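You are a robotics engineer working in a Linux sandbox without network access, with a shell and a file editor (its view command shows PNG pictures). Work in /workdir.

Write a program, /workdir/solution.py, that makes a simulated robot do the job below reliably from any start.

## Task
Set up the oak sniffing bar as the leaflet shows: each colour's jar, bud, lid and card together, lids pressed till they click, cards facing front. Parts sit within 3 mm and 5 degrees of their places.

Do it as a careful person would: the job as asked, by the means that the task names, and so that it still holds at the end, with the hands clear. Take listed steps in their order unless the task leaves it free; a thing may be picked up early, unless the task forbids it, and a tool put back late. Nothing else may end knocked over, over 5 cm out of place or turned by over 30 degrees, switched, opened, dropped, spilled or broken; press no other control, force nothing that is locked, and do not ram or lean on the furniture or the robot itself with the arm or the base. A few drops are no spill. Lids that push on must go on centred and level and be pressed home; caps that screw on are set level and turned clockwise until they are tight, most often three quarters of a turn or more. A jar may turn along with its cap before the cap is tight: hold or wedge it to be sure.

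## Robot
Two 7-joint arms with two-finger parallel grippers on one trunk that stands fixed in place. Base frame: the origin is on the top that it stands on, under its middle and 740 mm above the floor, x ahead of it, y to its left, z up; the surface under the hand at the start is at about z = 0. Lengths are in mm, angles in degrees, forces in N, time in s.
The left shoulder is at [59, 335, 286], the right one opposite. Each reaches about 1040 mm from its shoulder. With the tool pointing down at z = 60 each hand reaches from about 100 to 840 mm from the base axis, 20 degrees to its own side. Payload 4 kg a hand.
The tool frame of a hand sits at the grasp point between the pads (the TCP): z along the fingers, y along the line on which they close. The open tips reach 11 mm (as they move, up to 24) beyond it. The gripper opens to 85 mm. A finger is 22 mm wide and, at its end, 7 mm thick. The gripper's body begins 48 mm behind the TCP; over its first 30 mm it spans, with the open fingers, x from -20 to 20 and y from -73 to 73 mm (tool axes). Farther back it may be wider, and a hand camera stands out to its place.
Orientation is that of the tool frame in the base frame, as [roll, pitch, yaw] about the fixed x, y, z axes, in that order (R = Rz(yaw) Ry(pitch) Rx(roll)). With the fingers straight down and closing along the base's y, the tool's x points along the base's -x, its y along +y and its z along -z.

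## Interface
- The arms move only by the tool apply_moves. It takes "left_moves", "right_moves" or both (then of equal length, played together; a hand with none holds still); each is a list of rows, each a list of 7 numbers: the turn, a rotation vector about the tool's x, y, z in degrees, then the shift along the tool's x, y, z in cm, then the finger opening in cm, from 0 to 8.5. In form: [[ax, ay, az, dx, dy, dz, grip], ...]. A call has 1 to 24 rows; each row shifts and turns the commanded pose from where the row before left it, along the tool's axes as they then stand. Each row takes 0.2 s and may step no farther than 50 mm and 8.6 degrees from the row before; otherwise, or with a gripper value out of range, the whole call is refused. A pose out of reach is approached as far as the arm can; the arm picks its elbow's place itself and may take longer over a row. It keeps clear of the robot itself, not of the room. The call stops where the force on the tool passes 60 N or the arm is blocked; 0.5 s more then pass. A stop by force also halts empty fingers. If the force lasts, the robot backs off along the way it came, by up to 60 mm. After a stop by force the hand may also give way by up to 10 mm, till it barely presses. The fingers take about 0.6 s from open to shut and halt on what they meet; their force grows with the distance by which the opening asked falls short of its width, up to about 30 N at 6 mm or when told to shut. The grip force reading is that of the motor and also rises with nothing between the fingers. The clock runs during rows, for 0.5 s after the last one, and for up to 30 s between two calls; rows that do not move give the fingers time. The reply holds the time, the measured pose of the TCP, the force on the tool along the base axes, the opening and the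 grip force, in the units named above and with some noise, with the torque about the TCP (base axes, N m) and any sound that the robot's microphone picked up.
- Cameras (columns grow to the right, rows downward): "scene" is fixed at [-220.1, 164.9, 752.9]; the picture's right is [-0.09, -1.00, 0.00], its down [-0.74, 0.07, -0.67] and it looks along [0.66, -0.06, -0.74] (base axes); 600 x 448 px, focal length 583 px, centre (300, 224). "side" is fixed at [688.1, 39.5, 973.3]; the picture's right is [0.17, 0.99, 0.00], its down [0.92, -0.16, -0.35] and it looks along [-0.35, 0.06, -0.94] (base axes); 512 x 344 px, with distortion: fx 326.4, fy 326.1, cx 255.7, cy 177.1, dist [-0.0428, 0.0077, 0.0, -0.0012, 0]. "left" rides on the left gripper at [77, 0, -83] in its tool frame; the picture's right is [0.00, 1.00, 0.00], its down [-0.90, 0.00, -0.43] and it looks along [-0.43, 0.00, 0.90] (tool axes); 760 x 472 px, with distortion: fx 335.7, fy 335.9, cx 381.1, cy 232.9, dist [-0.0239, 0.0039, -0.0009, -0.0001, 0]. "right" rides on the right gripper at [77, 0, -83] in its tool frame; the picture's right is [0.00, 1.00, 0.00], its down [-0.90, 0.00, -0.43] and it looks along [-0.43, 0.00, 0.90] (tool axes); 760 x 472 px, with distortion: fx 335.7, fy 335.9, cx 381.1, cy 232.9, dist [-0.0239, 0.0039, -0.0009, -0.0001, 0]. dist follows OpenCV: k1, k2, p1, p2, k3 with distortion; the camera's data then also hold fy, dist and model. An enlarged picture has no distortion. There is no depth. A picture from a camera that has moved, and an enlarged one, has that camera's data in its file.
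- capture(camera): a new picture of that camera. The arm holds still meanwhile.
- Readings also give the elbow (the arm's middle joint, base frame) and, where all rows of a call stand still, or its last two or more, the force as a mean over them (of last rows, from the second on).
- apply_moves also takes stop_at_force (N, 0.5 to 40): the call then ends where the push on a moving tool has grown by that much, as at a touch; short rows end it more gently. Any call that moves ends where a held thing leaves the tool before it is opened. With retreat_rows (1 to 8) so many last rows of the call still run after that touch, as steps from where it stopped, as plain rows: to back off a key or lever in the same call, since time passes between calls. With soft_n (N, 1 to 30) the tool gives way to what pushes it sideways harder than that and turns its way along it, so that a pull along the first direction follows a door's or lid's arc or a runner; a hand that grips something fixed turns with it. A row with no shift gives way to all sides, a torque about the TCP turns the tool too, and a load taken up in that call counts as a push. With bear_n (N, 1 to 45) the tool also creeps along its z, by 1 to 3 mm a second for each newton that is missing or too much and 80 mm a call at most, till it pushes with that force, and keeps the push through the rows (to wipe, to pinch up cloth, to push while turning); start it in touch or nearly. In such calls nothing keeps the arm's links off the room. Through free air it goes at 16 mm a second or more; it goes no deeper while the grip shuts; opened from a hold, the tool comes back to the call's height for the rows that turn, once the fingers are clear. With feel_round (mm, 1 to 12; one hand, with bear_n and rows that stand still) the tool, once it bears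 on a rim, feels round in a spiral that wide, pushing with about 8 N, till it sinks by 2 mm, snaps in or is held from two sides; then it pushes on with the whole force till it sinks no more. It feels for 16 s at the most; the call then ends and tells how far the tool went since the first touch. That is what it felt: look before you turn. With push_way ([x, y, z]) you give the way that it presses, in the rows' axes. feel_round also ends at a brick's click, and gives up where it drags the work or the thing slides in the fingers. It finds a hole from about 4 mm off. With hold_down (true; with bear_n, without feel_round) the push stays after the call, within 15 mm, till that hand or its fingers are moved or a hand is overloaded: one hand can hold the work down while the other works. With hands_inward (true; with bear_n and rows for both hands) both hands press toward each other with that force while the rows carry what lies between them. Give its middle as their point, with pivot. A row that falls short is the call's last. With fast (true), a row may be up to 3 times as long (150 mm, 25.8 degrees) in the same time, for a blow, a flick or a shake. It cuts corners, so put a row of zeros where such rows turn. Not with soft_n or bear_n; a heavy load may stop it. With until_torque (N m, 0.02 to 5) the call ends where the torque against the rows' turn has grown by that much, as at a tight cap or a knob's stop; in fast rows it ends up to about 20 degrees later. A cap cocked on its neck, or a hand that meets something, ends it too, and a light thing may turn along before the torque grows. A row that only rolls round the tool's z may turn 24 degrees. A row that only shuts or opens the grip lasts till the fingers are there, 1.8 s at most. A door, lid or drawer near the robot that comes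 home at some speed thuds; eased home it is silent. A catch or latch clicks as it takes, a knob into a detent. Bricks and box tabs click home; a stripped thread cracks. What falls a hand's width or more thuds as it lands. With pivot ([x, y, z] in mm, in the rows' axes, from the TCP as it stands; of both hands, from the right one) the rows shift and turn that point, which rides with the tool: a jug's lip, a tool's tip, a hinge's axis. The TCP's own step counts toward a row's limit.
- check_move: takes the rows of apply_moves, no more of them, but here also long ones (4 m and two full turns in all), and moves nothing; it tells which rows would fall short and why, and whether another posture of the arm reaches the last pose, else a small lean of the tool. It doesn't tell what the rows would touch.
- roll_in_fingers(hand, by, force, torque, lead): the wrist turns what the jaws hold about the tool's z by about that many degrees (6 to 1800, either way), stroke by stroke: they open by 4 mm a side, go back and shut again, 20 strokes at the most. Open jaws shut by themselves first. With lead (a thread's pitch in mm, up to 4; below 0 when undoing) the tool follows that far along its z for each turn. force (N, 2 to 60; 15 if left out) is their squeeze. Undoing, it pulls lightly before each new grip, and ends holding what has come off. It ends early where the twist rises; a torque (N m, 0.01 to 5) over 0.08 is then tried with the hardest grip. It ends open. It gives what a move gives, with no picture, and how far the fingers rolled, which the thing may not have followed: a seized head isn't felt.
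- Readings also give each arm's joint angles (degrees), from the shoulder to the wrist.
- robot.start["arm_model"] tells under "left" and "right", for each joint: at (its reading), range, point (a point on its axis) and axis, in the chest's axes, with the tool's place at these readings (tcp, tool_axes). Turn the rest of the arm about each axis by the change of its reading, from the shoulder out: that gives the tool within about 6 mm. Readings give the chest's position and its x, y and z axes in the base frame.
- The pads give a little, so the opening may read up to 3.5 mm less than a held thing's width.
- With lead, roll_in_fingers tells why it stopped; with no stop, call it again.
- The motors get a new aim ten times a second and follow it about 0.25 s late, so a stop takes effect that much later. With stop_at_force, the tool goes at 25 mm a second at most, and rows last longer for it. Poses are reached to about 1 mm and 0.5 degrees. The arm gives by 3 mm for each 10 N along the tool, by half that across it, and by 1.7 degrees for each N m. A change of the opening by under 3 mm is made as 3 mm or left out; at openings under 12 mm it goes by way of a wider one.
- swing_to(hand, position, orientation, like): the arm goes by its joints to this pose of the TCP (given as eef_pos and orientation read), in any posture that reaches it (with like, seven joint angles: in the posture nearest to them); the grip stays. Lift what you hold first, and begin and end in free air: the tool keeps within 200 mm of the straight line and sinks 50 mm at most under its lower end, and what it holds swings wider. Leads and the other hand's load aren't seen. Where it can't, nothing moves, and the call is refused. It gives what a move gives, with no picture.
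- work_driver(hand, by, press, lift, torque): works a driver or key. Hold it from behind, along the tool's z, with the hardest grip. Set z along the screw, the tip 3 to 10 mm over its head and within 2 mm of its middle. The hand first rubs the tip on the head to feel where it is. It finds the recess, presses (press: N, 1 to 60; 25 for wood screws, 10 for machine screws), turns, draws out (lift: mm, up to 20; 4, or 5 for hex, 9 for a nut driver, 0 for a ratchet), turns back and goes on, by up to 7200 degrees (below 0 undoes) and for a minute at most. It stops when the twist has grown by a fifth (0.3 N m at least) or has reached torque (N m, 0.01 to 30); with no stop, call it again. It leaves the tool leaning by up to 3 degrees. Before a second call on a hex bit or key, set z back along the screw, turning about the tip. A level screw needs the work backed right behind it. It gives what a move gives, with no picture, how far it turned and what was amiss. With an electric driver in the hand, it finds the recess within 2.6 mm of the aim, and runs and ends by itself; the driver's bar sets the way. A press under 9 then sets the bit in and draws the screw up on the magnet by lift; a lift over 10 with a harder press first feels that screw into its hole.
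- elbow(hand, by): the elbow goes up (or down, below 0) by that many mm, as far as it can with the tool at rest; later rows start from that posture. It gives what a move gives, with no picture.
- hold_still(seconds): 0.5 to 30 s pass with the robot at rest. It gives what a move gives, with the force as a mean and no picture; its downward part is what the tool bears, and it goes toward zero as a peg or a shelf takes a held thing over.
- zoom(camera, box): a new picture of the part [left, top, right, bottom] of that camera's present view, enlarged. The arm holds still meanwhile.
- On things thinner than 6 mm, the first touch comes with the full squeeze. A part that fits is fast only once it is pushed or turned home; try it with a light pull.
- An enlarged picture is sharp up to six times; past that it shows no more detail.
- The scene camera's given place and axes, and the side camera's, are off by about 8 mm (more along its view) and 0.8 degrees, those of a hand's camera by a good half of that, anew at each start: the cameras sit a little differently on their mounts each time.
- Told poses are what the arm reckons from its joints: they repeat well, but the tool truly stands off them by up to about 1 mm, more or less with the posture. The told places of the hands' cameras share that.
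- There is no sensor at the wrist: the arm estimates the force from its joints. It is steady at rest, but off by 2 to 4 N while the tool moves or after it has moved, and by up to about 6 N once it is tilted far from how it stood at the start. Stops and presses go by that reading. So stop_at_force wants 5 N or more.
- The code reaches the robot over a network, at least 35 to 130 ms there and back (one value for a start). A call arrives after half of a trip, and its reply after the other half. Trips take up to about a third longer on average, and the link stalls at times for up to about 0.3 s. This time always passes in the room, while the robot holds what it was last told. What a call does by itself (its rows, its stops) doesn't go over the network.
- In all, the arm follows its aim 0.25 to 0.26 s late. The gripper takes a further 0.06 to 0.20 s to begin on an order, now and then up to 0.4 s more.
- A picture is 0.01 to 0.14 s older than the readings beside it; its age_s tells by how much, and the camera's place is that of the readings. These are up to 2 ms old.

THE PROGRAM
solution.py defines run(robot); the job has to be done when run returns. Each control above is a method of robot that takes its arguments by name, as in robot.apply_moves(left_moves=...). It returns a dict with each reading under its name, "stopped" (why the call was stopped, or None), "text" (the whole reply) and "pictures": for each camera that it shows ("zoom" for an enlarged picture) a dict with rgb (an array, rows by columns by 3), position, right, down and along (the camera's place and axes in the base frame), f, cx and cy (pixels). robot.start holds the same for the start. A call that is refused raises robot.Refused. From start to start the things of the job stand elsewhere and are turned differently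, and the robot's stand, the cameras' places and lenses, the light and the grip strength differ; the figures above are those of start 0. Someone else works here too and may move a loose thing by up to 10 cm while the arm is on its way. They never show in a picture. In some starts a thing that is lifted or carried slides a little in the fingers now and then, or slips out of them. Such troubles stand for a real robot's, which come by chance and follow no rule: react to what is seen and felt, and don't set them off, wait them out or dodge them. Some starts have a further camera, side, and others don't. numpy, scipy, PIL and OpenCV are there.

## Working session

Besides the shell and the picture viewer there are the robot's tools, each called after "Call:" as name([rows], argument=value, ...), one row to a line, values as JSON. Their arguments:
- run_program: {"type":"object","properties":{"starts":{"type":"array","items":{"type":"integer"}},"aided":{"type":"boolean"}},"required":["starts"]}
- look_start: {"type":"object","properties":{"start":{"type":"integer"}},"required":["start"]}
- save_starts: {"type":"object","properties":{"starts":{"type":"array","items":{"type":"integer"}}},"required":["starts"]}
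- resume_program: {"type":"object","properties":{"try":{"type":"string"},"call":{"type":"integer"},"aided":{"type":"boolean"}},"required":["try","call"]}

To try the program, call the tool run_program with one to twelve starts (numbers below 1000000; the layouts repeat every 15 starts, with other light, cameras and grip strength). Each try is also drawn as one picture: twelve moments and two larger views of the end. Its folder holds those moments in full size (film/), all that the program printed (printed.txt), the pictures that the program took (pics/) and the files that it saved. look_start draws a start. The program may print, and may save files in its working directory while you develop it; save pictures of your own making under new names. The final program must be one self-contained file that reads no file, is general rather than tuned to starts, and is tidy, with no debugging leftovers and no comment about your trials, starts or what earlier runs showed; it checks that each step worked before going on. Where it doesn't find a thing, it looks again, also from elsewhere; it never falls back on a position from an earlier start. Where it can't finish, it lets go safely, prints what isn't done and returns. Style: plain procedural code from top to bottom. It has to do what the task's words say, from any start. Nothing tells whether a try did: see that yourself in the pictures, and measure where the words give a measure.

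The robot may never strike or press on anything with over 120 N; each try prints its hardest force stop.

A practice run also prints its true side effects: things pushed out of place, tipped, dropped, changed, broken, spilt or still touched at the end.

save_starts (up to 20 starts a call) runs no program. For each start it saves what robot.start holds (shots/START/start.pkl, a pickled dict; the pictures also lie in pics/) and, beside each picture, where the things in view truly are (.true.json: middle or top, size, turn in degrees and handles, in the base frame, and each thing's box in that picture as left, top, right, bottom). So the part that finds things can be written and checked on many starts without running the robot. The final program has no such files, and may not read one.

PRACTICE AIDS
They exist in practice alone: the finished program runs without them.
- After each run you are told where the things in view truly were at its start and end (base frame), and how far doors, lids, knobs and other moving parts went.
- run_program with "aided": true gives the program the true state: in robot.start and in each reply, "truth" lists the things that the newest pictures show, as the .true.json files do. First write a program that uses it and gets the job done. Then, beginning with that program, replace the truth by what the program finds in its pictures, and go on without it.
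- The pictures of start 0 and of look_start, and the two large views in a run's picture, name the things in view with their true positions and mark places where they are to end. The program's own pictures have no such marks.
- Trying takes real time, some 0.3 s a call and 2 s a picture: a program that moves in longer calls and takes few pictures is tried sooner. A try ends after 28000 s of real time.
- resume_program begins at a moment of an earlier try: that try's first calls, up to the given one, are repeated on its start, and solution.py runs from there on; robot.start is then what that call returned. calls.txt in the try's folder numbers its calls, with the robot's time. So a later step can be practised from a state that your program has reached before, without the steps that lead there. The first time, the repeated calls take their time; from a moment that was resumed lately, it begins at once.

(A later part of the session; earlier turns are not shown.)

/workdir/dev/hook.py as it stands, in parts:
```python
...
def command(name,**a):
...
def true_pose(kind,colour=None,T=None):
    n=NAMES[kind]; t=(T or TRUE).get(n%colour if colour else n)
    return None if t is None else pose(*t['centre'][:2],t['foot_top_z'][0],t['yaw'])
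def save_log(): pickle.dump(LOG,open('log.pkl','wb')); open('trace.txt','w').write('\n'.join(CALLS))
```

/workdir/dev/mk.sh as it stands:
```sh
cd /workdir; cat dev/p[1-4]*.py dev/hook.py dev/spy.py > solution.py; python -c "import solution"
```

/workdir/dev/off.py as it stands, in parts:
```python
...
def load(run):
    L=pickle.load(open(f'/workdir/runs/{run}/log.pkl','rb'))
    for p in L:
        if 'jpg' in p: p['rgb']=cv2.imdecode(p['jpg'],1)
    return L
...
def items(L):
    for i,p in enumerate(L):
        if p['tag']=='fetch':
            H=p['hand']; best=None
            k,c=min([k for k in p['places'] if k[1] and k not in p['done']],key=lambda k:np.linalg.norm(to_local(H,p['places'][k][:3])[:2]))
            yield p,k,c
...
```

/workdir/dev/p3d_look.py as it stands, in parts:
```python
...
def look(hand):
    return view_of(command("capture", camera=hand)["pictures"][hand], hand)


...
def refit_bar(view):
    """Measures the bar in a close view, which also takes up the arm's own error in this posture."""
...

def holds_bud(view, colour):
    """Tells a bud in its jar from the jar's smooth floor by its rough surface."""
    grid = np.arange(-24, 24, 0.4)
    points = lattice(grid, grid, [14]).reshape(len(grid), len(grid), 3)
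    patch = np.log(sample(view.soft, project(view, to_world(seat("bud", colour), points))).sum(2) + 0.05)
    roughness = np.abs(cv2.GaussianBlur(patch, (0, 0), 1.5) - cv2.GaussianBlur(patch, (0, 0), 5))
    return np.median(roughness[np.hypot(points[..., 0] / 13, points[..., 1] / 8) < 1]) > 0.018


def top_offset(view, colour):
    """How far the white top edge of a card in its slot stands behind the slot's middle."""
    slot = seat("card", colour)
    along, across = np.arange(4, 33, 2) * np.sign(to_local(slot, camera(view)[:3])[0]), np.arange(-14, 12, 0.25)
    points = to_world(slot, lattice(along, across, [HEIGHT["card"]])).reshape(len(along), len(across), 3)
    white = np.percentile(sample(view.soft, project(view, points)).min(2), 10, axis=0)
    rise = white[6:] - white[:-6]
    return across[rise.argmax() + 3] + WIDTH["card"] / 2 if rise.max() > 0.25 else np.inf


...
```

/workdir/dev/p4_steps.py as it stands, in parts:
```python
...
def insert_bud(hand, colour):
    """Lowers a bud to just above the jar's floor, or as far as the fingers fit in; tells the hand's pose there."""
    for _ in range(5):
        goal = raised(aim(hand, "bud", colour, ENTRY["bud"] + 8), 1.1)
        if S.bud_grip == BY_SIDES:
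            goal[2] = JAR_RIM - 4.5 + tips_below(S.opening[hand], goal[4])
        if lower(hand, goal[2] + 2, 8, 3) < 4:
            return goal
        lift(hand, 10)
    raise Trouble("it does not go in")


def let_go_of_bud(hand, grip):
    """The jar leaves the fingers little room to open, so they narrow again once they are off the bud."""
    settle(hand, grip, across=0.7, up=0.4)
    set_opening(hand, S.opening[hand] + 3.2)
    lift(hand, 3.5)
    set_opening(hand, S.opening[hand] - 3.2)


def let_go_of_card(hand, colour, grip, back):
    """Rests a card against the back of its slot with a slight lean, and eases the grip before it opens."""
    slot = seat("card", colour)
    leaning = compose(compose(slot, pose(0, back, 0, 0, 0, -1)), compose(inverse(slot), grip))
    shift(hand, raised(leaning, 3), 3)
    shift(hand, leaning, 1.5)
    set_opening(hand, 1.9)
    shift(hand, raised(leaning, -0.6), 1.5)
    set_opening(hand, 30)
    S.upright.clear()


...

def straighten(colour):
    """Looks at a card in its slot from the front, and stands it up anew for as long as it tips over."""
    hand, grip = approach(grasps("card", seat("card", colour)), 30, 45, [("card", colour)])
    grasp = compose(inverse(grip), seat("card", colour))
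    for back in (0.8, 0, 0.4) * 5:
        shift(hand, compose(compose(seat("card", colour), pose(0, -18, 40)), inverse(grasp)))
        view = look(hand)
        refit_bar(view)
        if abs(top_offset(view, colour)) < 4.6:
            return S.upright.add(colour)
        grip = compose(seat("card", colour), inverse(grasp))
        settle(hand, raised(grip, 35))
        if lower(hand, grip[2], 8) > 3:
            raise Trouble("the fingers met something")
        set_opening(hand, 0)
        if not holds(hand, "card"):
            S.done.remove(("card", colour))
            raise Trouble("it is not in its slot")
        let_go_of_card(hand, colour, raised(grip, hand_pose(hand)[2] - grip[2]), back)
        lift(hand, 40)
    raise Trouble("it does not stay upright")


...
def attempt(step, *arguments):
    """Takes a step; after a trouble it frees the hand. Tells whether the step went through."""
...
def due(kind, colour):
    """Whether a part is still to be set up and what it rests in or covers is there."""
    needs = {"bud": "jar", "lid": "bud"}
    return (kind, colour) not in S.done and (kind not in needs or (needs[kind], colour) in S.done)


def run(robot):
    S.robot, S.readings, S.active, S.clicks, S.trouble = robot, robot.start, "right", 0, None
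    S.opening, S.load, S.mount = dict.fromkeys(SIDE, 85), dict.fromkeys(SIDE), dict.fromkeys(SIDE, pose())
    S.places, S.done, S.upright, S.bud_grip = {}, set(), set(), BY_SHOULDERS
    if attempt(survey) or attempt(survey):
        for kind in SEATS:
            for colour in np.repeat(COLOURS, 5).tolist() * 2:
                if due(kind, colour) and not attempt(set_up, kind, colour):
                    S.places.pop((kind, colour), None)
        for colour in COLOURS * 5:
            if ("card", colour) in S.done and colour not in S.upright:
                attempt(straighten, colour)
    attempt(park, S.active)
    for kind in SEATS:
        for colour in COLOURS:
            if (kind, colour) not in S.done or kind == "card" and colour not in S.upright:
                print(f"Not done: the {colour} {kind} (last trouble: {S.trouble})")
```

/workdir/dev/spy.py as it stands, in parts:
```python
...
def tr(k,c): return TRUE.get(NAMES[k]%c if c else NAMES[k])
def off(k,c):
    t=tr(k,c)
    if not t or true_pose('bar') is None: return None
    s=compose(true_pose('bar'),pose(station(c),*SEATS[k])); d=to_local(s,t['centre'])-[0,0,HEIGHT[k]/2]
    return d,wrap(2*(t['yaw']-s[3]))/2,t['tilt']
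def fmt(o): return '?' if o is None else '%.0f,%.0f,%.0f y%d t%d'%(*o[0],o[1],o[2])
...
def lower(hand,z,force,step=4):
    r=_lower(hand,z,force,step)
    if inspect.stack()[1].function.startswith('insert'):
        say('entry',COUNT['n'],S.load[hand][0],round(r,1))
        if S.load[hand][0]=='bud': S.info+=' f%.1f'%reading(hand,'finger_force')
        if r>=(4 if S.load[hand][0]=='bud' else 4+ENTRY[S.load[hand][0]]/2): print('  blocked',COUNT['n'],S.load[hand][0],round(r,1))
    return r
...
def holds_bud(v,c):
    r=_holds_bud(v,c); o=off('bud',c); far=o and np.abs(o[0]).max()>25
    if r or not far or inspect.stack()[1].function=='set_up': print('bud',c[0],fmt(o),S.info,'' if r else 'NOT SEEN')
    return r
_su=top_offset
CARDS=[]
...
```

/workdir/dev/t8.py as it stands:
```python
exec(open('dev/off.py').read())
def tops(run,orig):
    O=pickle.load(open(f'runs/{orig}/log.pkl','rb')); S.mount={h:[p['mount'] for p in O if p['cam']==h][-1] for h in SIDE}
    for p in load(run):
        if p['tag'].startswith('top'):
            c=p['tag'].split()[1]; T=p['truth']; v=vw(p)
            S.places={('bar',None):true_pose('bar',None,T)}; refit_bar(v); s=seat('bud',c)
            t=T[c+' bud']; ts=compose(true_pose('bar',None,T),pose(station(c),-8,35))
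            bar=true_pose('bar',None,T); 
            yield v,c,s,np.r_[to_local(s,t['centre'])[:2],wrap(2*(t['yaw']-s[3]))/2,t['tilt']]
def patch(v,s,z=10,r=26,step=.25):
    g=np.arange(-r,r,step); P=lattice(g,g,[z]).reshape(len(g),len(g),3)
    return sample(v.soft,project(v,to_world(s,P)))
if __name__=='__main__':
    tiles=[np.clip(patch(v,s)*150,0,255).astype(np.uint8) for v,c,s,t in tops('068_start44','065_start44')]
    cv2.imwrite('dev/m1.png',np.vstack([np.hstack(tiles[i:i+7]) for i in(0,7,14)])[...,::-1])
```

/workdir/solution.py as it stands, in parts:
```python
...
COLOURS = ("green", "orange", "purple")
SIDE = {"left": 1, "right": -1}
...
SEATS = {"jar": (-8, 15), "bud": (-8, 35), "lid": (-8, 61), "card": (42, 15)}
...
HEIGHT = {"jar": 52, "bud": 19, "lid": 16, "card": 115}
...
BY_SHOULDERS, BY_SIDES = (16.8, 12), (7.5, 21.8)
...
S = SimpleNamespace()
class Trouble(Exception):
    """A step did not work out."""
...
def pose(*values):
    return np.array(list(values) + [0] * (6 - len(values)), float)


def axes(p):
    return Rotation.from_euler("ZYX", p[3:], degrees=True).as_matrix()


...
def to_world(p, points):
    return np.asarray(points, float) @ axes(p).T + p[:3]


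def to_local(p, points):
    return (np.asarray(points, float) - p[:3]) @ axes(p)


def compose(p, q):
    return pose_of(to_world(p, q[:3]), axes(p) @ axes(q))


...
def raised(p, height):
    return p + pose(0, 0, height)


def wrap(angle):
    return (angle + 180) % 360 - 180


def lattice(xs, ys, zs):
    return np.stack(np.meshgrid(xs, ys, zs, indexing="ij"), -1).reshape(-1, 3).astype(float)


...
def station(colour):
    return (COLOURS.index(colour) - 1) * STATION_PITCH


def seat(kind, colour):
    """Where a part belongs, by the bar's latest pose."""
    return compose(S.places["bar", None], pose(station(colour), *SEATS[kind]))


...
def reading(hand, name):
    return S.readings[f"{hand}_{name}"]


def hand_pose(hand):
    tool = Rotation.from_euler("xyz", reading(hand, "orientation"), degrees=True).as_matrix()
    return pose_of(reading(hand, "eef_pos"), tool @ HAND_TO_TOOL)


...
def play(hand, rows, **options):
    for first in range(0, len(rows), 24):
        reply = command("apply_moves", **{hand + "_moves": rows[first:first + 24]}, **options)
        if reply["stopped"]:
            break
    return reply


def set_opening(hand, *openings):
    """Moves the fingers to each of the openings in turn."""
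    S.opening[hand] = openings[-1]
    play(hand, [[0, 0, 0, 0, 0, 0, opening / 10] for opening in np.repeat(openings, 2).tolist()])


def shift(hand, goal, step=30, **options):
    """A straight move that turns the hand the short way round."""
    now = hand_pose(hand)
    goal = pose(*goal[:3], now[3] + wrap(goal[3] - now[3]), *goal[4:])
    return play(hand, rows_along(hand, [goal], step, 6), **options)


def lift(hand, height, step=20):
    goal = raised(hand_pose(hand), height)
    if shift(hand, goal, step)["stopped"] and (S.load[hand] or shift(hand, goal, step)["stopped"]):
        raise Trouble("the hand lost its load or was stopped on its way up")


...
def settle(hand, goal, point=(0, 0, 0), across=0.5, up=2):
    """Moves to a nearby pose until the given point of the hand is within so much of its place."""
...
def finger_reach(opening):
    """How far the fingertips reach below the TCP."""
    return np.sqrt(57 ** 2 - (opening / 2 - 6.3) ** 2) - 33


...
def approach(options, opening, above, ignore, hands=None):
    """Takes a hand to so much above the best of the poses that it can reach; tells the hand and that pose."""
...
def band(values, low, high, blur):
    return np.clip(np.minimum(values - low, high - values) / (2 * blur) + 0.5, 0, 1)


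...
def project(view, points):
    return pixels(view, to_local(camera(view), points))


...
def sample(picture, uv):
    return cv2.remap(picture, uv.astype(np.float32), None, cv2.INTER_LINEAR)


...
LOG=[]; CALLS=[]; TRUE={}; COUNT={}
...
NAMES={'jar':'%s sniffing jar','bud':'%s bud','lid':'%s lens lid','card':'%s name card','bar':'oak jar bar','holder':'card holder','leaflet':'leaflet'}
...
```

```bash
cd /workdir && mkdir -p dev/old3 && cp dev/p[1-4]*.py dev/old3/ && python3 - <<'EOF'
import re
f='dev/p3d_look.py'; s=open(f).read()
a=s.index('def holds_bud'); b=s.index('def top_offset')
s=s[:a]+'''def roughness(view, colour, height, fine, coarse):
    """Points at a height above a jar's floor, in the frame of the bud's seat, and how rough the view is there."""
    grid = np.arange(-24, 24.1, 0.4)
    points = lattice(grid, grid, [height]).reshape(len(grid), len(grid), 3)
    patch = np.log(sample(view.soft, project(view, to_world(seat("bud", colour), points))).sum(2) + 0.05)
    return points, np.abs(cv2.GaussianBlur(patch, (0, 0), fine) - cv2.GaussianBlur(patch, (0, 0), coarse))


def oval(points, half_x, half_y):
    """Below 1 for points within a level oval."""
    return np.hypot(points[..., 0] / half_x, points[..., 1] / half_y)


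def holds_bud(view, colour):
    """Tells a bud in its jar from the jar's smooth floor by its rough surface."""
    points, rough = roughness(view, colour, 14, 1.5, 5)
    return np.median(rough[oval(points, 13, 8) < 1]) > 0.018


def bud_in_jar(view, colour):
    """The pose of the oval that best covers what is rough on a jar's floor, in the frame of the bud's seat."""
    points, rough = roughness(view, colour, 10, 0.9, 2.5)
    floor = oval(points, 19, 19) < 1
    level = np.sqrt(np.prod(np.percentile(rough[floor], (35, 80))))
    votes, found = (np.minimum(rough / level, 2) - 1) * floor, []
    for yaw in range(-90, 90, 3):
        outline = band(oval(to_local(pose(0, 0, 0, yaw), points), 17, 10.5), -1, 1, 0.1)
        sums = cv2.filter2D(votes, -1, outline, borderType=cv2.BORDER_CONSTANT)
        found.append((sums.max(), *points.reshape(-1, 3)[sums.argmax(), :2], 0, yaw))
    return pose(*max(found)[1:])


'''+s[b:]
open(f,'w').write(s)
f='dev/p4_steps.py'; s=open(f).read()
s=s.replace('''        if lower(hand, goal[2] + 2, 8, 3) < 4:
            return goal
''','''        if lower(hand, goal[2] + 2, 8, 3) < 4:
            return settle(hand, goal, across=0.7, up=0.4)
''').replace('''as far as the fingers fit in; tells the hand's pose there."""''','''as far as the fingers fit in."""''')
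s=s.replace('''def let_go_of_bud(hand, grip):''','def let_go_of_bud(hand):').replace('''    settle(hand, grip, across=0.7, up=0.4)
    set_opening(hand, S.opening[hand] + 3.2)''','''    set_opening(hand, S.opening[hand] + 3.2)''').replace('let_go_of_bud(hand, grip)','let_go_of_bud(hand)')
s=s.replace('    S.upright.clear()\n','    S.checked -= {("card", other) for other in COLOURS}\n')
s=s.replace('return S.upright.add(colour)','return S.checked.add(("card", colour))')
s=s.replace('''def straighten(colour):''','''def over_jar(colour, opening, height, aside=0):
    """Upright hand poses along the bar with the fingertips so high above a jar's floor."""
    tips = pose(aside, 0, height + finger_reach(opening))
    return [compose(seat("bud", colour) + pose(0, 0, 0, turn), tips) for turn in (0, 180)]


def touch_bud(colour, opening, height, offset):
    """Lowers the fingertips gently into a jar, beside its middle by the offset; tells the hand and its pose."""
    hand, goal = approach(over_jar(colour, opening, height), opening, 45, [(other, colour) for other in SEATS])
    goal = goal + offset
    settle(hand, raised(goal, 20), across=0.4)
    if lower(hand, goal[2] + 4, 6, 3) < 3:
        shift(hand, goal, 0.7)
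    return hand, pose(*goal[:2], min(hand_pose(hand)[2], goal[2]) if hand_pose(hand)[2] < goal[2] + 3 else hand_pose(hand)[2], goal[3])


def centre_bud(colour):
    """Slides a bud to the middle of its jar under the shut fingertips, then squares it between them."""
    squared = False
    for depth in np.arange(1, 3, 0.25):
        view = look(approach(over_jar(colour, 12, 56, 55), 12, 0, [])[0])
        refit_bar(view)
        place = bud_in_jar(view, colour)
        distance = np.hypot(*place[:2])
        if distance > 2 or abs(place[3]) > 14:
            offset = pose(*axes(seat("bud", colour))[:2] @ place[:3])
            hand, start = touch_bud(colour, 0, HEIGHT["bud"] - depth, offset * 5.5 / max(distance, 5.5))
            shift(hand, start - offset - pose(0, 0, 0, np.clip(place[3], -30, 30)), 1)
            squared = False
        elif squared:
            return S.checked.add(("bud", colour))
        else:
            hand = touch_bud(colour, 12.4, 16.6, pose())[0]
            let_go_of_bud(hand)
            squared = True
        lift(hand, 25, 5)
    raise Trouble("it does not stay in the middle of its jar")


def straighten(colour):''')
s=s.replace('''    if lower(hand, goal[2] + 4, 6, 3) < 3:
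        shift(hand, goal, 0.7)
    return hand, pose(*goal[:2], min(hand_pose(hand)[2], goal[2]) if hand_pose(hand)[2] < goal[2] + 3 else hand_pose(hand)[2], goal[3])
''','''    if lower(hand, goal[2] + 4, 6, 3) > 3:
        return hand, hand_pose(hand)
    shift(hand, goal, 0.7)
    return hand, goal
''')
a=s.index('def run(robot)')
s=s[:a]+'''def run(robot):
    S.robot, S.readings, S.active, S.clicks, S.trouble = robot, robot.start, "right", 0, None
    S.opening, S.load, S.mount = dict.fromkeys(SIDE, 85), dict.fromkeys(SIDE), dict.fromkeys(SIDE, pose())
    S.places, S.done, S.checked, S.bud_grip = {}, set(), set(), BY_SHOULDERS
    finish = {"bud": centre_bud, "card": straighten}
    if attempt(survey) or attempt(survey):
        for kind in SEATS:
            for colour in np.repeat(COLOURS, 5).tolist() * 2:
                if due(kind, colour) and not attempt(set_up, kind, colour):
                    S.places.pop((kind, colour), None)
            for colour in COLOURS * {"bud": 2, "card": 5}.get(kind, 0):
                if (kind, colour) in S.done - S.checked:
                    attempt(finish[kind], colour)
    attempt(park, S.active)
    for kind in SEATS:
        for colour in COLOURS:
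            if (kind, colour) not in S.done:
                print(f"Not done: the {colour} {kind} is not set in (last trouble: {S.trouble})")
            elif kind in finish and (kind, colour) not in S.checked:
                print(f"Not done: the {colour} {kind} is set in, but not seen to sit true (last trouble: {S.trouble})")
'''
open(f,'w').write(s)
f='dev/spy.py'; s=open(f).read()
s=s.replace("_su=top_offset","""_bij=bud_in_jar
def bud_in_jar(v,c):
    r=_bij(v,c); LOG[-1]['tag']='top '+c; o=off('bud',c)
    S.line=getattr(S,'line','')+' [%.0f,%.0f y%d|%s]'%(r[0],r[1],r[3],'%.0f,%.0f y%d'%(o[0][0],o[0][1],o[1]) if o else '?'); return r
_cb=centre_bud
def centre_bud(c):
    S.line=''; S.cur=NAMES['bud']%c
    try: _cb(c)
    finally: print('C',c[0],S.line,'t%d'%tr('bud',c)['tilt'] if tr('bud',c) else '')
_su=top_offset""").replace("if r or not far or inspect.stack()[1].function=='set_up': print('bud',c[0],fmt(o),S.info,'' if r else 'NOT SEEN')","if r or not far or inspect.stack()[1].function=='set_up': (say if r else print)('bud',c[0],fmt(o),S.info,'' if r else 'NOT SEEN')")
open(f,'w').write(s)
EOF
cat > dev/mkres.py <<'EOF'
import sys,pickle,numpy as np
run=sys.argv[1]; O=pickle.load(open(f'/workdir/runs/{run}/log.pkl','rb'))
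M={h:[p['mount'] for p in O if p['cam']==h][-1].tolist() for h in('left','right')}
P=[p for p in O if len(p['done'])==5][-1]['places']
print(f'''
def _run(robot):
    S.robot,S.readings,S.clicks=robot,robot.start,0
    S.load=dict.fromkeys(SIDE); S.checked=set(); S.mount={{h:np.array(m) for h,m in {M}.items()}}
    S.places={{k:np.array(v) for k,v in { {k:v.round(2).tolist() for k,v in P.items() if k[0]!='bud'} }.items()}}
    S.done={{(k,c) for k in('jar','bud') for c in COLOURS}}
    S.active=h=min(SIDE,key=lambda h:reading(h,'finger_gap')); S.opening={{k:85 for k in SIDE}}; S.opening[h]=20
    for c in COLOURS: attempt(centre_bud,c)
'''.replace('np.str_',''))
EOF
cat dev/mk.sh; sh dev/mk.sh; python3 dev/mkres.py 065_start44 >> solution.py; python3 -c "import ast;ast.parse(open('solution.py').read())"
```

```text
cd /workdir; cat dev/p[1-4]*.py dev/hook.py dev/spy.py > solution.py; python -c "import solution"
```

Call:
resume_program(try="065_start44", call=458, aided=true)

```text
start 44: the program ran to its end; ended at 912 s after 179 calls; force stops 0; side effects: none; picture: runs/069_start44/film.png
truly, at the start (base frame, mm): oak jar bar middle [371.0, -55.0, 14.0], turned -30.0 degrees; green sniffing jar middle [71.0, -68.0, 26.0], turned -7.0 degrees; green bud middle [440.0, -396.0, 14.0], turned 36.0 degrees; green name card middle [592.0, -254.0, 63.0], turned -31.0 degrees; orange sniffing jar middle [188.0, 78.0, 26.0], turned -66.0 degrees; orange bud middle [372.0, -329.0, 14.0], turned 50.0 degrees; orange name card middle [611.0, -222.0, 63.0], turned -31.0 degrees; purple sniffing jar middle [126.0, -13.0, 26.0], turned -45.0 degrees; purple bud middle [406.0, -363.0, 14.0], turned 64.0 degrees; purple name card middle [572.0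, -287.0, 63.0], turned -31.0 degrees; green lens lid middle [273.0, 157.0, 8.0], turned -43.0 degrees; orange lens lid middle [60.0, 125.0, 8.0], turned -74.0 degrees; purple lens lid middle [155.0, 179.0, 8.0], turned -69.0 degrees; sample tray middle [406.0, -363.0, 4.0], turned -44.0 degrees; card holder middle [591.0, -255.0, 13.0], turned -31.0 degrees; leaflet middle [567.0, 105.0, 133.0], turned -40.0 degrees
truly, at the end (base frame, mm): oak jar bar middle [371.0, -55.0, 14.0], turned -30.0 degrees; green sniffing jar middle [283.0, -14.0, 41.0], turned -86.0 degrees; green bud middle [282.0, -14.0, 45.0], turned 150.0 degrees; green name card middle [592.0, -254.0, 63.0], turned -31.0 degrees; orange sniffing jar middle [367.0, -63.0, 41.0], turned 46.0 degrees; orange bud middle [370.0, -55.0, 45.0], turned 151.0 degrees; orange name card middle [611.0, -222.0, 63.0], turned -31.0 degrees; purple sniffing jar middle [450.0, -110.0, 41.0], turned -165.0 degrees; purple bud middle [448.0, -109.0, 44.0], turned 152.0 degrees; purple name card middle [572.0, -287.0, 63.0], turned -31.0 degrees; green lens lid middle [273.0, 157.0, 8.0], turned -43.0 degrees; orange lens lid middle [60.0, 125.0, 8.0], turned -74.0 degrees; purple lens lid middle [155.0, 179.0, 8.0], turned -69.0 degrees; card holder middle [591.0, -255.0, 13.0], turned -31.0 degrees; leaflet middle [567.0, 105.0, 133.0], turned -40.0 degrees; sample tray middle [406.0, -363.0, 4.0], turned -44.0 degrees
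C g  [-4,2 y-3|-5,1 y4] [-2,-0 y12|-2,-0 y7] [-1,-0 y6|-2,-1 y0] t0
C o  [-0,8 y-3|-1,7 y0] [-1,8 y3|-1,7 y3] [-0,8 y3|-1,8 y2] [-1,8 y3|-2,8 y2] [-0,8 y0|-1,7 y1] [-0,8 y0|-1,8 y1] [-1,8 y3|-1,8 y1] [-0,8 y0|-1,7 y-2] t60
TROUBLE 125 centre_bud orange it does not stay in the middle of its jar
C p  [0,8 y0|-0,8 y1] [1,7 y0|-0,7 y1] [1,7 y3|0,6 y1] [-1,1 y0|-1,0 y-2] [-2,1 y6|-2,-0 y2] t60

179 911.3
```

```bash
cd /workdir && grep -E 'touch_bud|shift<centre' runs/069_start44/trace.txt | grep -v 'approach' | sed -n '12,40p' | cut -c1-125,150-200
```

```text
35 shift<touch_bud<centre_bud<centre_bud r [369.  -57.8  77.4 -30.    0.4  -0. ] gap 0.0/26.2 ask 0.0 F[-0.3, -0.4, 0.1] q[0,2]   
36 shift<centre_bud<centre_bud<attempt r [364.1 -65.1  76.6 -27.4   0.3   0.3] gap 0.0/26.4 ask 0.0 F[-0.4, -0.2, 1.9] q[-1, ]   
43 shift<settle<touch_bud<centre_bud r [368.1 -56.9  96.3 -30.2   0.3  -0.1] gap 0.0/26.4 ask 0.0 F[-0.2, -0.1, -1.2] q[0, 56  
44 shift<settle<touch_bud<centre_bud r [368.3 -57.   96.8 -30.2   0.2   0. ] gap 0.0/26.7 ask 0.0 F[-0.1, -0.1, -1.3] q[-1, 5   
45 shift<settle<touch_bud<centre_bud r [367.7 -58.3  96.8 -30.1   0.2  -0.1] gap 0.0/26.8 ask 0.0 F[-1.2, -0.4, -1.7] q[-1, 5   
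46 shift<settle<touch_bud<centre_bud r [368.4 -57.1  96.9 -30.2   0.2   0. ] gap 0.0/26.4 ask 0.0 F[-1.1, -0.9, -1.5] q[-1, 5   
47 shift<settle<touch_bud<centre_bud r [368.3 -58.1  95.6 -30.2   0.2  -0.1] gap 0.0/26.7 ask 0.0 F[-1.0, -1.0, -1.0] q[-1, 5   
48 shift<lower<lower<touch_bud r [367.8 -57.8  80.8 -29.8   0.   -0. ] gap 0.0/26.6 ask 0.0 F[-1.1, -1.2, -0.9] q[0, 57, -72,
49 shift<touch_bud<centre_bud<centre_bud r [368.4 -56.6  77.6 -30.3   0.   -0. ] gap 0.0/23.0 ask 0.0 F[-0.4, -1.2, -0.7] q[051]   
50 shift<centre_bud<centre_bud<attempt r [364.3 -65.1  76.8 -32.7   0.2   0.3] gap 0.0/26.6 ask 0.0 F[-1.0, -0.1, 2.2] q[-1, ]   
57 shift<settle<touch_bud<centre_bud r [367.6 -58.1  96.1 -29.8  -0.1  -0. ] gap 0.0/26.3 ask 0.0 F[-0.7, 0.6, -1.1] q[-1, 56  
58 shift<settle<touch_bud<centre_bud r [369.  -57.4  96.3 -30.3  -0.1   0.1] gap 0.0/26.4 ask 0.0 F[0.3, 0.2, -1.0] q[0, 56, 
59 shift<settle<touch_bud<centre_bud r [369.1 -57.4  96.3 -30.3   0.4  -0.1] gap 0.0/26.2 ask 0.0 F[-0.5, -0.3, -0.1] q[-1, 5   
60 shift<settle<touch_bud<centre_bud r [367.5 -57.9  96.2 -29.8   0.3  -0.6] gap 0.0/26.4 ask 0.0 F[0.0, -0.4, -0.5] q[0, 56, 
61 shift<settle<touch_bud<centre_bud r [368.7 -57.7  96.  -29.8  -0.1   0.1] gap 0.0/26.2 ask 0.0 F[-0.1, -0.7, -1.1] q[0, 56  
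62 shift<lower<lower<touch_bud r [368.6 -57.5  80.5 -29.7  -0.1  -0. ] gap 0.0/26.6 ask 0.0 F[0.3, 0.1, -1.2] q[0, 57, -72, 1
63 shift<touch_bud<centre_bud<centre_bud r [369.  -57.9  77.2 -30.3  -0.1   0.1] gap 0.0/26.1 ask 0.0 F[-0.4, -0.2, 0.3] q[0,1]   
64 shift<centre_bud<centre_bud<attempt r [364.8 -64.1  76.4 -33.    0.5   0.2] gap 0.0/26.6 ask 0.0 F[-0.6, -0.2, 2.2] q[-1, ]   
71 shift<settle<touch_bud<centre_bud r [367.5 -58.   95.6 -30.1   0.2   0.1] gap 0.0/27.0 ask 0.0 F[-0.8, -1.1, -0.3] q[-1, 5   
72 shift<settle<touch_bud<centre_bud r [368.8 -57.3  96.6 -30.1   0.2   0.2] gap 0.0/26.4 ask 0.0 F[-1.4, -0.6, -1.8] q[-1, 5   
73 shift<settle<touch_bud<centre_bud r [367.3 -58.1  95.4 -30.2   0.1  -0.3] gap 0.0/26.8 ask 0.0 F[-0.6, -0.9, -1.7] q[0, 56  
74 shift<settle<touch_bud<centre_bud r [369.  -57.2  96.5 -29.6   0.1  -0.3] gap 0.0/26.8 ask 0.0 F[-1.0, 0.0, -1.5] q[0, 56, 
75 shift<settle<touch_bud<centre_bud r [367.  -58.   95.5 -30.1   0.2   0.1] gap 0.0/26.4 ask 0.0 F[-0.4, 0.2, -1.0] q[-1, 56  
76 shift<lower<lower<touch_bud r [367.7 -57.8  80.1 -30.1   0.3   0.1] gap 0.0/25.9 ask 0.0 F[-1.1, -1.4, -0.1] q[0, 57, -72,
77 shift<touch_bud<centre_bud<centre_bud r [368.1 -57.2  76.6 -30.1   0.2   0.2] gap 0.0/23.1 ask 0.0 F[-0.4, -2.1, 3.2] q[0,1]   
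78 shift<centre_bud<centre_bud<attempt r [364.  -64.   76.4 -33.1   0.2  -0.1] gap 0.0/26.3 ask 0.0 F[-0.7, 0.5, 1.8] q[0, 57  
85 shift<settle<touch_bud<centre_bud r [368.3 -57.3  95.  -30.1   0.3  -0.1] gap 0.0/26.2 ask 0.0 F[-0.2, -0.9, -0.3] q[-1, 5   
86 shift<lower<lower<touch_bud r [368.3 -57.7  80.4 -30.1   0.3  -0.1] gap 0.0/25.9 ask 0.0 F[-0.2, -1.0, -1.0] q[0, 57, -72,
87 shift<touch_bud<centre_bud<centre_bud r [368.5 -57.1  76.2 -30.1  -0.2   0.1] gap 0.0/22.9 ask 0.0 F[0.2, -1.6, 2.5] q[0, ]   
```

```bash
cd /workdir && python3 - <<'EOF'
f='dev/p4_steps.py'; s=open(f).read()
s=s.replace("np.arange(1, 3, 0.25)","np.arange(1.4, 3.3, 0.25)").replace('''        distance = np.hypot(*place[:2])
        if distance > 2 or''','''        if np.hypot(*place[:2]) > 2 or''').replace("offset * 5.5 / max(distance, 5.5)","offset / max(oval(place, 4.5, 7.2), 1)")
open(f,'w').write(s)
EOF
sh dev/mk.sh; python3 dev/mkres.py 065_start44 >> solution.py
```

```text
(no output)
```

Call:
resume_program(try="065_start44", call=458, aided=true)

```text
start 44: the program ran to its end; ended at 830 s after 124 calls; force stops 0; side effects: none; picture: runs/070_start44/film.png
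truly, at the start (base frame, mm): oak jar bar middle [371.0, -55.0, 14.0], turned -30.0 degrees; green sniffing jar middle [71.0, -68.0, 26.0], turned -7.0 degrees; green bud middle [440.0, -396.0, 14.0], turned 36.0 degrees; green name card middle [592.0, -254.0, 63.0], turned -31.0 degrees; orange sniffing jar middle [188.0, 78.0, 26.0], turned -66.0 degrees; orange bud middle [372.0, -329.0, 14.0], turned 50.0 degrees; orange name card middle [611.0, -222.0, 63.0], turned -31.0 degrees; purple sniffing jar middle [126.0, -13.0, 26.0], turned -45.0 degrees; purple bud middle [406.0, -363.0, 14.0], turned 64.0 degrees; purple name card middle [572.0, -287.0, 63.0], turned -31.0 degrees; green lens lid middle [273.0, 157.0, 8.0], turned -43.0 degrees; orange lens lid middle [60.0, 125.0, 8.0], turned -74.0 degrees; purple lens lid middle [155.0, 179.0, 8.0], turned -69.0 degrees; sample tray middle [406.0, -363.0, 4.0], turned -44.0 degrees; card holder middle [591.0, -255.0, 13.0], turned -31.0 degrees; leaflet middle [567.0, 105.0, 133.0], turned -40.0 degrees
truly, at the end (base frame, mm): oak jar bar middle [371.0, -55.0, 14.0], turned -30.0 degrees; green sniffing jar middle [283.0, -14.0, 41.0], turned -86.0 degrees; green bud middle [282.0, -14.0, 45.0], turned 148.0 degrees; green name card middle [592.0, -254.0, 63.0], turned -31.0 degrees; orange sniffing jar middle [366.0, -63.0, 41.0], turned 46.0 degrees; orange bud middle [366.0, -63.0, 45.0], turned 150.0 degrees; orange name card middle [611.0, -222.0, 63.0], turned -31.0 degrees; purple sniffing jar middle [449.0, -111.0, 41.0], turned -165.0 degrees; purple bud middle [447.0, -111.0, 44.0], turned 143.0 degrees; purple name card middle [572.0, -287.0, 63.0], turned -31.0 degrees; green lens lid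 middle [273.0, 157.0, 8.0], turned -43.0 degrees; orange lens lid middle [60.0, 125.0, 8.0], turned -74.0 degrees; purple lens lid middle [155.0, 179.0, 8.0], turned -69.0 degrees; card holder middle [591.0, -255.0, 13.0], turned -31.0 degrees; leaflet middle [567.0, 105.0, 133.0], turned -40.0 degrees; sample tray middle [406.0, -363.0, 4.0], turned -44.0 degrees
C g  [-4,2 y6|-5,1 y4] [-0,-1 y-6|-2,-1 y-2] [-1,-0 y3|-2,-1 y-2] t0
C o  [-0,8 y0|-1,7 y0] [-0,1 y9|-1,-1 y0] [-0,0 y6|-0,-1 y0] t60
C p  [1,8 y-3|-0,8 y1] [-1,5 y6|-1,4 y4] [-0,2 y3|-2,1 y0] [-2,-0 y0|-2,-1 y-3] [-1,-1 y0|-1,-2 y-3] [-2,-1 y-3|-2,-2 y-7] t60

124 829.3
```

```bash
cd /workdir && grep -B2 -A3 'set_opening<let_go' runs/070_start44/trace.txt | grep -v 'approach\|look\|^--' | cut -c1-130 | tail -24
```

```text
18 shift<lower<lower<touch_bud r [283.1 -14.3  79.8 -30.3   0.1  -0. ] gap 12.0/0.1 ask 12.4 F[0.1, -0.2, -0.1] q[11, 54, -71, 114
19 shift<touch_bud<centre_bud<centre_bud r [283.4 -14.2  76.8 -30.4   0.1  -0. ] gap 12.0/0.2 ask 12.4 F[-0.1, 0.9, 0.9] q[11, 54,
20 set_opening<let_go_of_bud<centre_bud<centre_bud r [283.3 -14.3  76.  -30.4   0.2   0.5] gap 15.2/0.2 ask 15.6 F[0.1, 0.1, -0.7]
21 shift<lift<let_go_of_bud<centre_bud r [283.4 -14.2  78.7 -30.4   0.2   0.5] gap 15.2/0.1 ask 15.6 F[0.6, -0.9, -1.9] q[11, 55, 
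22 set_opening<let_go_of_bud<centre_bud<centre_bud r [283.5 -14.2  79.4 -30.3   0.2   0.5] gap 12.0/0.1 ask 12.4 F[0.0, -0.1, -1.5
23 shift<lift<centre_bud<centre_bud r [282.8 -14.1 105.1 -30.4   0.2   0.6] gap 12.0/0.1 ask 12.4 F[-1.6, -0.6, 0.1] q[9, 52, -74,
47 shift<lower<lower<touch_bud r [365.9 -62.6  79.2 -29.8   0.3  -0. ] gap 12.0/0.0 ask 12.4 F[-0.5, -0.7, -0.8] q[-1, 57, -72, 11
48 shift<touch_bud<centre_bud<centre_bud r [366.1 -62.8  75.9 -29.8   0.3   0.1] gap 12.0/0.4 ask 12.4 F[0.8, -1.3, -0.5] q[-1, 57
49 set_opening<let_go_of_bud<centre_bud<centre_bud r [366.1 -62.9  75.9 -30.2   0.    0.1] gap 15.2/0.0 ask 15.6 F[-0.2, -1.2, 0.1
50 shift<lift<let_go_of_bud<centre_bud r [366.2 -62.8  79.1 -30.2   0.    0.2] gap 15.2/0.0 ask 15.6 F[0.1, -0.8, -0.8] q[-1, 57, 
51 set_opening<let_go_of_bud<centre_bud<centre_bud r [366.  -62.8  79.2 -30.2   0.    0.1] gap 13.2/0.1 ask 12.4 F[-0.3, -0.8, -0.
52 shift<lift<centre_bud<centre_bud r [366.1 -63.3 104.9 -30.2   0.    0.1] gap 13.2/0.1 ask 12.4 F[-0.4, -1.4, -2.1] q[-2, 55, -7
116 shift<lower<lower<touch_bud r [ 448.9 -110.2   78.9  -30.1    0.5    0.3] gap 12.0/0.1 ask 12.4 F[-0.9, -0.8, -0.3] q[-10, 60,
117 shift<touch_bud<centre_bud<centre_bud r [ 449.4 -110.7   76.3  -29.6    0.3   -0.1] gap 12.0/0.1 ask 12.4 F[-0.4, -1.2, 0.8] q
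118 set_opening<let_go_of_bud<centre_bud<centre_bud r [ 449.2 -110.7   76.1  -29.6   -0.2    0. ] gap 15.2/0.1 ask 15.6 F[-0.9, -0
119 shift<lift<let_go_of_bud<centre_bud r [ 449.1 -110.8   79.4  -29.6   -0.2    0. ] gap 15.2/0.1 ask 15.6 F[-1.5, 0.1, -1.2] q[-
120 set_opening<let_go_of_bud<centre_bud<centre_bud r [ 448.9 -110.8   79.1  -29.6    0.1   -0.1] gap 13.2/0.1 ask 12.4 F[-0.4, 0.
121 shift<lift<centre_bud<centre_bud r [ 449.2 -111.2  105.3  -29.6    0.1    0. ] gap 13.2/0.1 ask 12.4 F[-1.1, -0.5, -1.0] q[-11
```

```bash
cd /workdir && cat > dev/x7.py <<'EOF'

def run(robot):
    S.robot,S.readings,S.clicks=robot,robot.start,0
    S.load=dict.fromkeys(SIDE); S.places={}; S.done=set(); S.mount=dict.fromkeys(SIDE,pose())
    S.active=h=min(SIDE,key=lambda h:reading(h,'finger_gap')); S.opening={k:85 for k in SIDE}; S.opening[h]=20
    rng=np.random.default_rng(2); out={}
    def T(c,log=False):
        S.tag='top '+c
        for t in (command('capture',camera=h) if log else robot.capture(camera=h))['truth']: TRUE[t['name']]=t
        t=TRUE[c+' bud']; s=compose(true_pose('bar'),pose(station(c),-8,35))
        return s,np.r_[to_local(s,t['centre'])-[0,0,9.5],wrap(2*(t['yaw']-s[3]))/2,t['tilt']]
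    def f(o): return '%.0f,%.0f y%d'%(o[0],o[1],o[3])
    for c in ('purple','orange','green'):
        s,o=T(c); H=hand_pose(h); yaw=s[3]+180*round(wrap(H[3]-s[3])/180)
        def at(x,y,z,turn=0): return pose(*to_world(s,(x,y,z+finger_reach(S.opening[h]))),yaw+turn)
        for mode in MODES*2:
            set_opening(h,0)
            for i in range(3):
                s,o=T(c); x,y=o[:2]/max(oval(o,4.5,7.2),1); t=np.r_[rng.uniform(-1,1),rng.uniform(-1.7,1.7),rng.choice((-11,-7,7,11))]
                shift(h,at(x,y,50)); shift(h,at(x,y,37)); shift(h,at(x,y,21),3,stop_at_force=8)
                shift(h,at(x,y,17.3),.7); shift(h,at(t[0]+x-o[0],t[1]+y-o[1],17.3,t[2]-o[3]),1); lift(h,34,8); s,o=T(c)
                if np.hypot(*o[:2])<2.4: break
            gap,z0,how=mode
            set_opening(h,gap); settle(h,at(0,0,37),across=.4); shift(h,at(0,0,20.5),3,stop_at_force=8)
            if how=='b': play(h,[[0,0,0,0,0,0,gap/10]]*8,bear_n=z0)
            else: shift(h,at(0,0,z0),.7)
            if how=='w':
                for dx in(1.5,-1.5,0): shift(h,at(dx,0,z0),1)
            z=hand_pose(h)[2]-at(0,0,0)[2]; F=reading(h,'ft_force')[2]; _,o2=T(c)
            let_go_of_bud(h); lift(h,30,8); _,o3=T(c)
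            out.setdefault(mode,[]).append('%s z%.1f F%.0f %s > %s'%(f(o),z,F,f(o2),f(o3)))
    for k,v in out.items(): print(k,'\n  '+'\n  '.join(v))
    save_log()
MODES=[(12.4,16,'p'),(12.4,15.2,'p'),(12.4,15.8,'w'),(12.4,3,'b')]
EOF
cat dev/p[1-4]*.py dev/hook.py dev/x7.py > solution.py
```

```text
(no output)
```

Call:
resume_program(try="065_start44", call=458, aided=true)

```text
start 44: the program ran to its end; ended at 1261 s after 536 calls; force stops 1, the hardest at 60 N; side effects: none; picture: runs/071_start44/film.png
truly, at the start (base frame, mm): oak jar bar middle [371.0, -55.0, 14.0], turned -30.0 degrees; green sniffing jar middle [71.0, -68.0, 26.0], turned -7.0 degrees; green bud middle [440.0, -396.0, 14.0], turned 36.0 degrees; green name card middle [592.0, -254.0, 63.0], turned -31.0 degrees; orange sniffing jar middle [188.0, 78.0, 26.0], turned -66.0 degrees; orange bud middle [372.0, -329.0, 14.0], turned 50.0 degrees; orange name card middle [611.0, -222.0, 63.0], turned -31.0 degrees; purple sniffing jar middle [126.0, -13.0, 26.0], turned -45.0 degrees; purple bud middle [406.0, -363.0, 14.0], turned 64.0 degrees; purple name card middle [572.0, -287.0, 63.0], turned -31.0 degrees; green lens lid middle [273.0, 157.0, 8.0], turned -43.0 degrees; orange lens lid middle [60.0, 125.0, 8.0], turned -74.0 degrees; purple lens lid middle [155.0, 179.0, 8.0], turned -69.0 degrees; sample tray middle [406.0, -363.0, 4.0], turned -44.0 degrees; card holder middle [591.0, -255.0, 13.0], turned -31.0 degrees; leaflet middle [567.0, 105.0, 133.0], turned -40.0 degrees
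truly, at the end (base frame, mm): oak jar bar middle [371.0, -55.0, 14.0], turned -30.0 degrees; green sniffing jar middle [283.0, -14.0, 41.0], turned -84.0 degrees; green bud middle [283.0, -16.0, 45.0], turned 143.0 degrees; green name card middle [592.0, -254.0, 63.0], turned -31.0 degrees; orange sniffing jar middle [368.0, -62.0, 41.0], turned 47.0 degrees; orange bud middle [367.0, -60.0, 45.0], turned 167.0 degrees; orange name card middle [611.0, -222.0, 63.0], turned -31.0 degrees; purple sniffing jar middle [449.0, -111.0, 41.0], turned -164.0 degrees; purple bud middle [449.0, -110.0, 44.0], turned 157.0 degrees; purple name card middle [572.0, -287.0, 63.0], turned -31.0 degrees; green lens lid middle [273.0, 157.0, 8.0], turned -43.0 degrees; orange lens lid middle [60.0, 125.0, 8.0], turned -74.0 degrees; purple lens lid middle [155.0, 179.0, 8.0], turned -69.0 degrees; leaflet middle [567.0, 105.0, 133.0], turned -40.0 degrees; sample tray middle [406.0, -363.0, 4.0], turned -44.0 degrees; card holder middle [591.0, -255.0, 13.0], turned -31.0 degrees
  !! stopped 185 stopped in row 2 (right hand): the force on the tool passed its limit 
(12.4, 16, 'p') 
  -0,-1 y9 z16.6 F0 -0,-1 y9 > -0,-1 y9
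  1,0 y10 z16.4 F0 1,0 y10 > 0,-1 y8
  1,0 y7 z17.3 F2 1,0 y5 > 0,-0 y4
  0,-0 y11 z17.3 F2 0,-0 y10 > 0,1 y12
  -0,1 y-12 z16.6 F2 -0,1 y-11 > 2,0 y-9
  -0,1 y-11 z17.0 F2 1,1 y-10 > -0,1 y-10
(12.4, 15.2, 'p') 
  -0,-0 y-9 z15.8 F1 1,0 y-9 > 1,3 y-5
  -2,-1 y7 z16.3 F2 -1,-1 y7 > -1,1 y1
  -2,-1 y6 z16.5 F2 -1,0 y0 > 0,-0 y0
  1,-1 y6 z16.8 F2 1,0 y6 > -0,2 y6
  -0,-1 y-10 z16.6 F2 -1,-2 y-10 > -1,-2 y-11
  0,-2 y11 z16.7 F2 1,-1 y11 > -0,-1 y11
(12.4, 15.8, 'w') 
  1,-2 y7 z15.7 F2 1,-2 y8 > 2,0 y12
  -1,-1 y6 z15.9 F-1 -2,-0 y0 > -3,1 y1
  -2,-1 y7 z16.2 F3 -1,-1 y7 > -2,-0 y10
  -0,1 y-8 z15.4 F3 -0,1 y-1 > -1,-1 y1
  1,-1 y-8 z15.8 F4 -0,-1 y-7 > -1,0 y-8
  -0,-1 y11 z15.8 F4 -0,-1 y11 > -1,-2 y11
(12.4, 3, 'b') 
  -0,-0 y-4 z14.8 F4 -0,-0 y0 > -0,-0 y0
  -1,0 y8 z15.5 F2 -1,0 y8 > -1,-1 y7
  1,-0 y7 z17.2 F2 1,-0 y7 > 0,1 y8
  -1,0 y11 z16.7 F2 -1,0 y10 > -1,2 y17
  1,-2 y10 z16.8 F2 1,-2 y10 > 3,-2 y10
  1,-1 y-7 z16.7 F3 1,-1 y-7 > 0,-2 y-7
```

```bash
cd /workdir && grep -E '^18[1-8] ' runs/071_start44/trace.txt | cut -c1-150
```

```text
181 shift<run<<module><_run_code r [367.7 -62.   79.1 -29.9   0.    0.2] gap 12.0/0.0 ask 12.4 F[-1.3, -1.0, -0.8] q[0, 56, -71, 110, 62, 63, 52]   
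182 shift<run<<module><_run_code r [366.7 -61.7  75.5 -29.9   0.    0.2] gap 12.4/1.1 ask 12.4 F[-1.6, 0.2, 2.0] q[0, 56, -71, 110, 62, 63, 51]   
183 set_opening<let_go_of_bud<run<<module> r [366.6 -61.8  74.9 -29.9   0.    0.2] gap 14.4/0.0 ask 15.6 F[-1.3, 0.7, -0.1] q[0, 56, -71, 110, 62, 63,
184 shift<lift<let_go_of_bud<run r [366.3 -62.2  78.1 -29.9  -0.1   0.2] gap 14.4/0.1 ask 15.6 F[-1.0, 0.2, -1.9] q[0, 56, -71, 110, 62, 63, 52]   
185 set_opening<let_go_of_bud<run<<module> r [366.  -61.8  78.3 -29.9  -0.1   0.3] gap 12.8/0.0 ask 12.4 F[-0.4, -1.6, 0.2] q[0, 56, -71, 110, 62, 63,
186 shift<lift<run<<module> r [366.2 -61.7 108.3 -29.9  -0.1   0.3] gap 12.8/0.0 ask 12.4 F[-1.0, 0.2, -1.8] q[-2, 53, -74, 109, 58, 66, 54]   
187 set_opening<run<<module><_run_code r [366.2 -61.6 108.3 -29.9  -0.1   0.3] gap 0.0/26.9 ask 0.0 F[-1.1, 0.3, -1.7] q[-1, 53, -74, 109, 58, 66, 54]
188 shift<run<<module><_run_code r [367.1 -61.5 109.5 -29.9  -0.2  -0.1] gap 0.0/26.6 ask 0.0 F[-1.5, 0.0, -1.4] q[-1, 53, -74, 108, 57, 66, 55]   
```

```bash
cd /workdir && cat > dev/t9.py <<'EOF'
src8=open('dev/t8.py').read().split("if __name__")[0]; exec(src8)
def est(view,colour,a=.9,b=2.5,ax=(17,10.5),pw=2,soft=.1,R=19,fill=0,lo=35,hi=80):
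    points,rough=roughness(view,colour,10,a,b)
    if fill: rough=cv2.morphologyEx(rough,cv2.MORPH_CLOSE,cv2.getStructuringElement(cv2.MORPH_ELLIPSE,(fill,fill)))
    floor=oval(points,R,R)<1
    level=np.sqrt(np.prod(np.percentile(rough[floor],(lo,hi))))
    votes,found=(np.minimum(rough/level,2)-1)*floor,[]
    for yaw in range(-30,30,1):
        q=to_local(pose(0,0,0,yaw),points); k=band((np.abs(q[...,0]/ax[0])**pw+np.abs(q[...,1]/ax[1])**pw)**(1/pw),-1,1,soft)
        sums=cv2.filter2D(votes,-1,k,borderType=cv2.BORDER_CONSTANT)
        found.append((sums.max(),*points.reshape(-1,3)[sums.argmax(),:2],yaw))
    return np.array(max(found)[1:])
if __name__=='__main__':
    D=[]
    for run,orig in [r.split(':') for r in sys.argv[2:]]:
        for v,c,s,t in tops(run,orig): D.append((v,c,dict(S.places),dict(S.mount),t,run))
    for kw in eval(sys.argv[1]):
        E={}
        for v,c,S.places,S.mount,t,run in D: E.setdefault((run[-2:],c[0],int(round(t[3]/30)*30)),[]).append(est(v,c,**kw)-t[:3])
        A=np.vstack([np.array(e) for e in E.values()])
        print(kw,'rms',np.sqrt((A**2).mean(0)).round(1),'max',np.abs(A).max(0).round(1),' '.join('%s%s%d:%.0f±%.0f'%(*k,np.mean(e,0)[2],np.std(e,0)[2]) for k,e in E.items()))
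EOF
python3 dev/t9.py "[{},dict(soft=.25),dict(soft=.4),dict(pw=3,ax=(16.5,10)),dict(pw=3,ax=(16.5,10),soft=.25),dict(fill=7,lo=30,hi=75),dict(fill=7,soft=.25,lo=30,hi=75),dict(fill=11,soft=.25,lo=30,hi=75),dict(fill=7,soft=.25,pw=3,ax=(16.5,10),lo=30,hi=75),dict(fill=7,soft=.25,a=.6,b=1.6,lo=30,hi=75),dict(fill=7,soft=.25,R=18,lo=30,hi=75),dict(fill=7,soft=.25,R=20,lo=30,hi=75)]" 068_start44:065_start44 069_start44:065_start44 070_start44:065_start44
```

```text
{} rms [0.7 0.5 3.7] max [1.7 1.2 7.9] 44p60:1±2 44o60:2±4 44g0:2±4
{'soft': 0.25} rms [1.2 0.4 2.5] max [2.9 0.8 6.1] 44p60:2±2 44o60:0±2 44g0:1±2
{'soft': 0.4} rms [1.8 0.7 2.4] max [4.5 1.6 6.1] 44p60:1±2 44o60:-1±2 44g0:0±2
{'pw': 3, 'ax': (16.5, 10)} rms [0.7 0.4 2.5] max [2.1 1.2 5.9] 44p60:1±2 44o60:1±3 44g0:-0±2
{'pw': 3, 'ax': (16.5, 10), 'soft': 0.25} rms [1.3 0.4 2.5] max [3.3 0.9 5.9] 44p60:2±2 44o60:1±2 44g0:-0±2
{'fill': 7, 'lo': 30, 'hi': 75} rms [0.7 0.5 2.1] max [2.1 1.2 6.1] 44p60:0±2 44o60:1±2 44g0:0±2
{'fill': 7, 'soft': 0.25, 'lo': 30, 'hi': 75} rms [1.  0.4 1.9] max [2.9 1.2 5.1] 44p60:1±2 44o60:0±2 44g0:1±1
{'fill': 11, 'soft': 0.25, 'lo': 30, 'hi': 75} rms [1.  0.5 2. ] max [2.9 1.6 6.1] 44p60:1±2 44o60:0±2 44g0:0±2
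{'fill': 7, 'soft': 0.25, 'pw': 3, 'ax': (16.5, 10), 'lo': 30, 'hi': 75} rms [1.1 0.5 2. ] max [2.9 1.6 4.1] 44p60:1±2 44o60:1±2 44g0:0±1
{'fill': 7, 'soft': 0.25, 'a': 0.6, 'b': 1.6, 'lo': 30, 'hi': 75} rms [1.  0.5 1.9] max [2.9 1.2 5.1] 44p60:1±2 44o60:1±2 44g0:0±1
{'fill': 7, 'soft': 0.25, 'R': 18, 'lo': 30, 'hi': 75} rms [0.8 0.5 2.1] max [2.5 1.2 5.1] 44p60:1±2 44o60:1±2 44g0:1±2
{'fill': 7, 'soft': 0.25, 'R': 20, 'lo': 30, 'hi': 75} rms [1.1 0.5 2.1] max [2.9 1.6 6.1] 44p60:1±2 44o60:0±2 44g0:0±2
```

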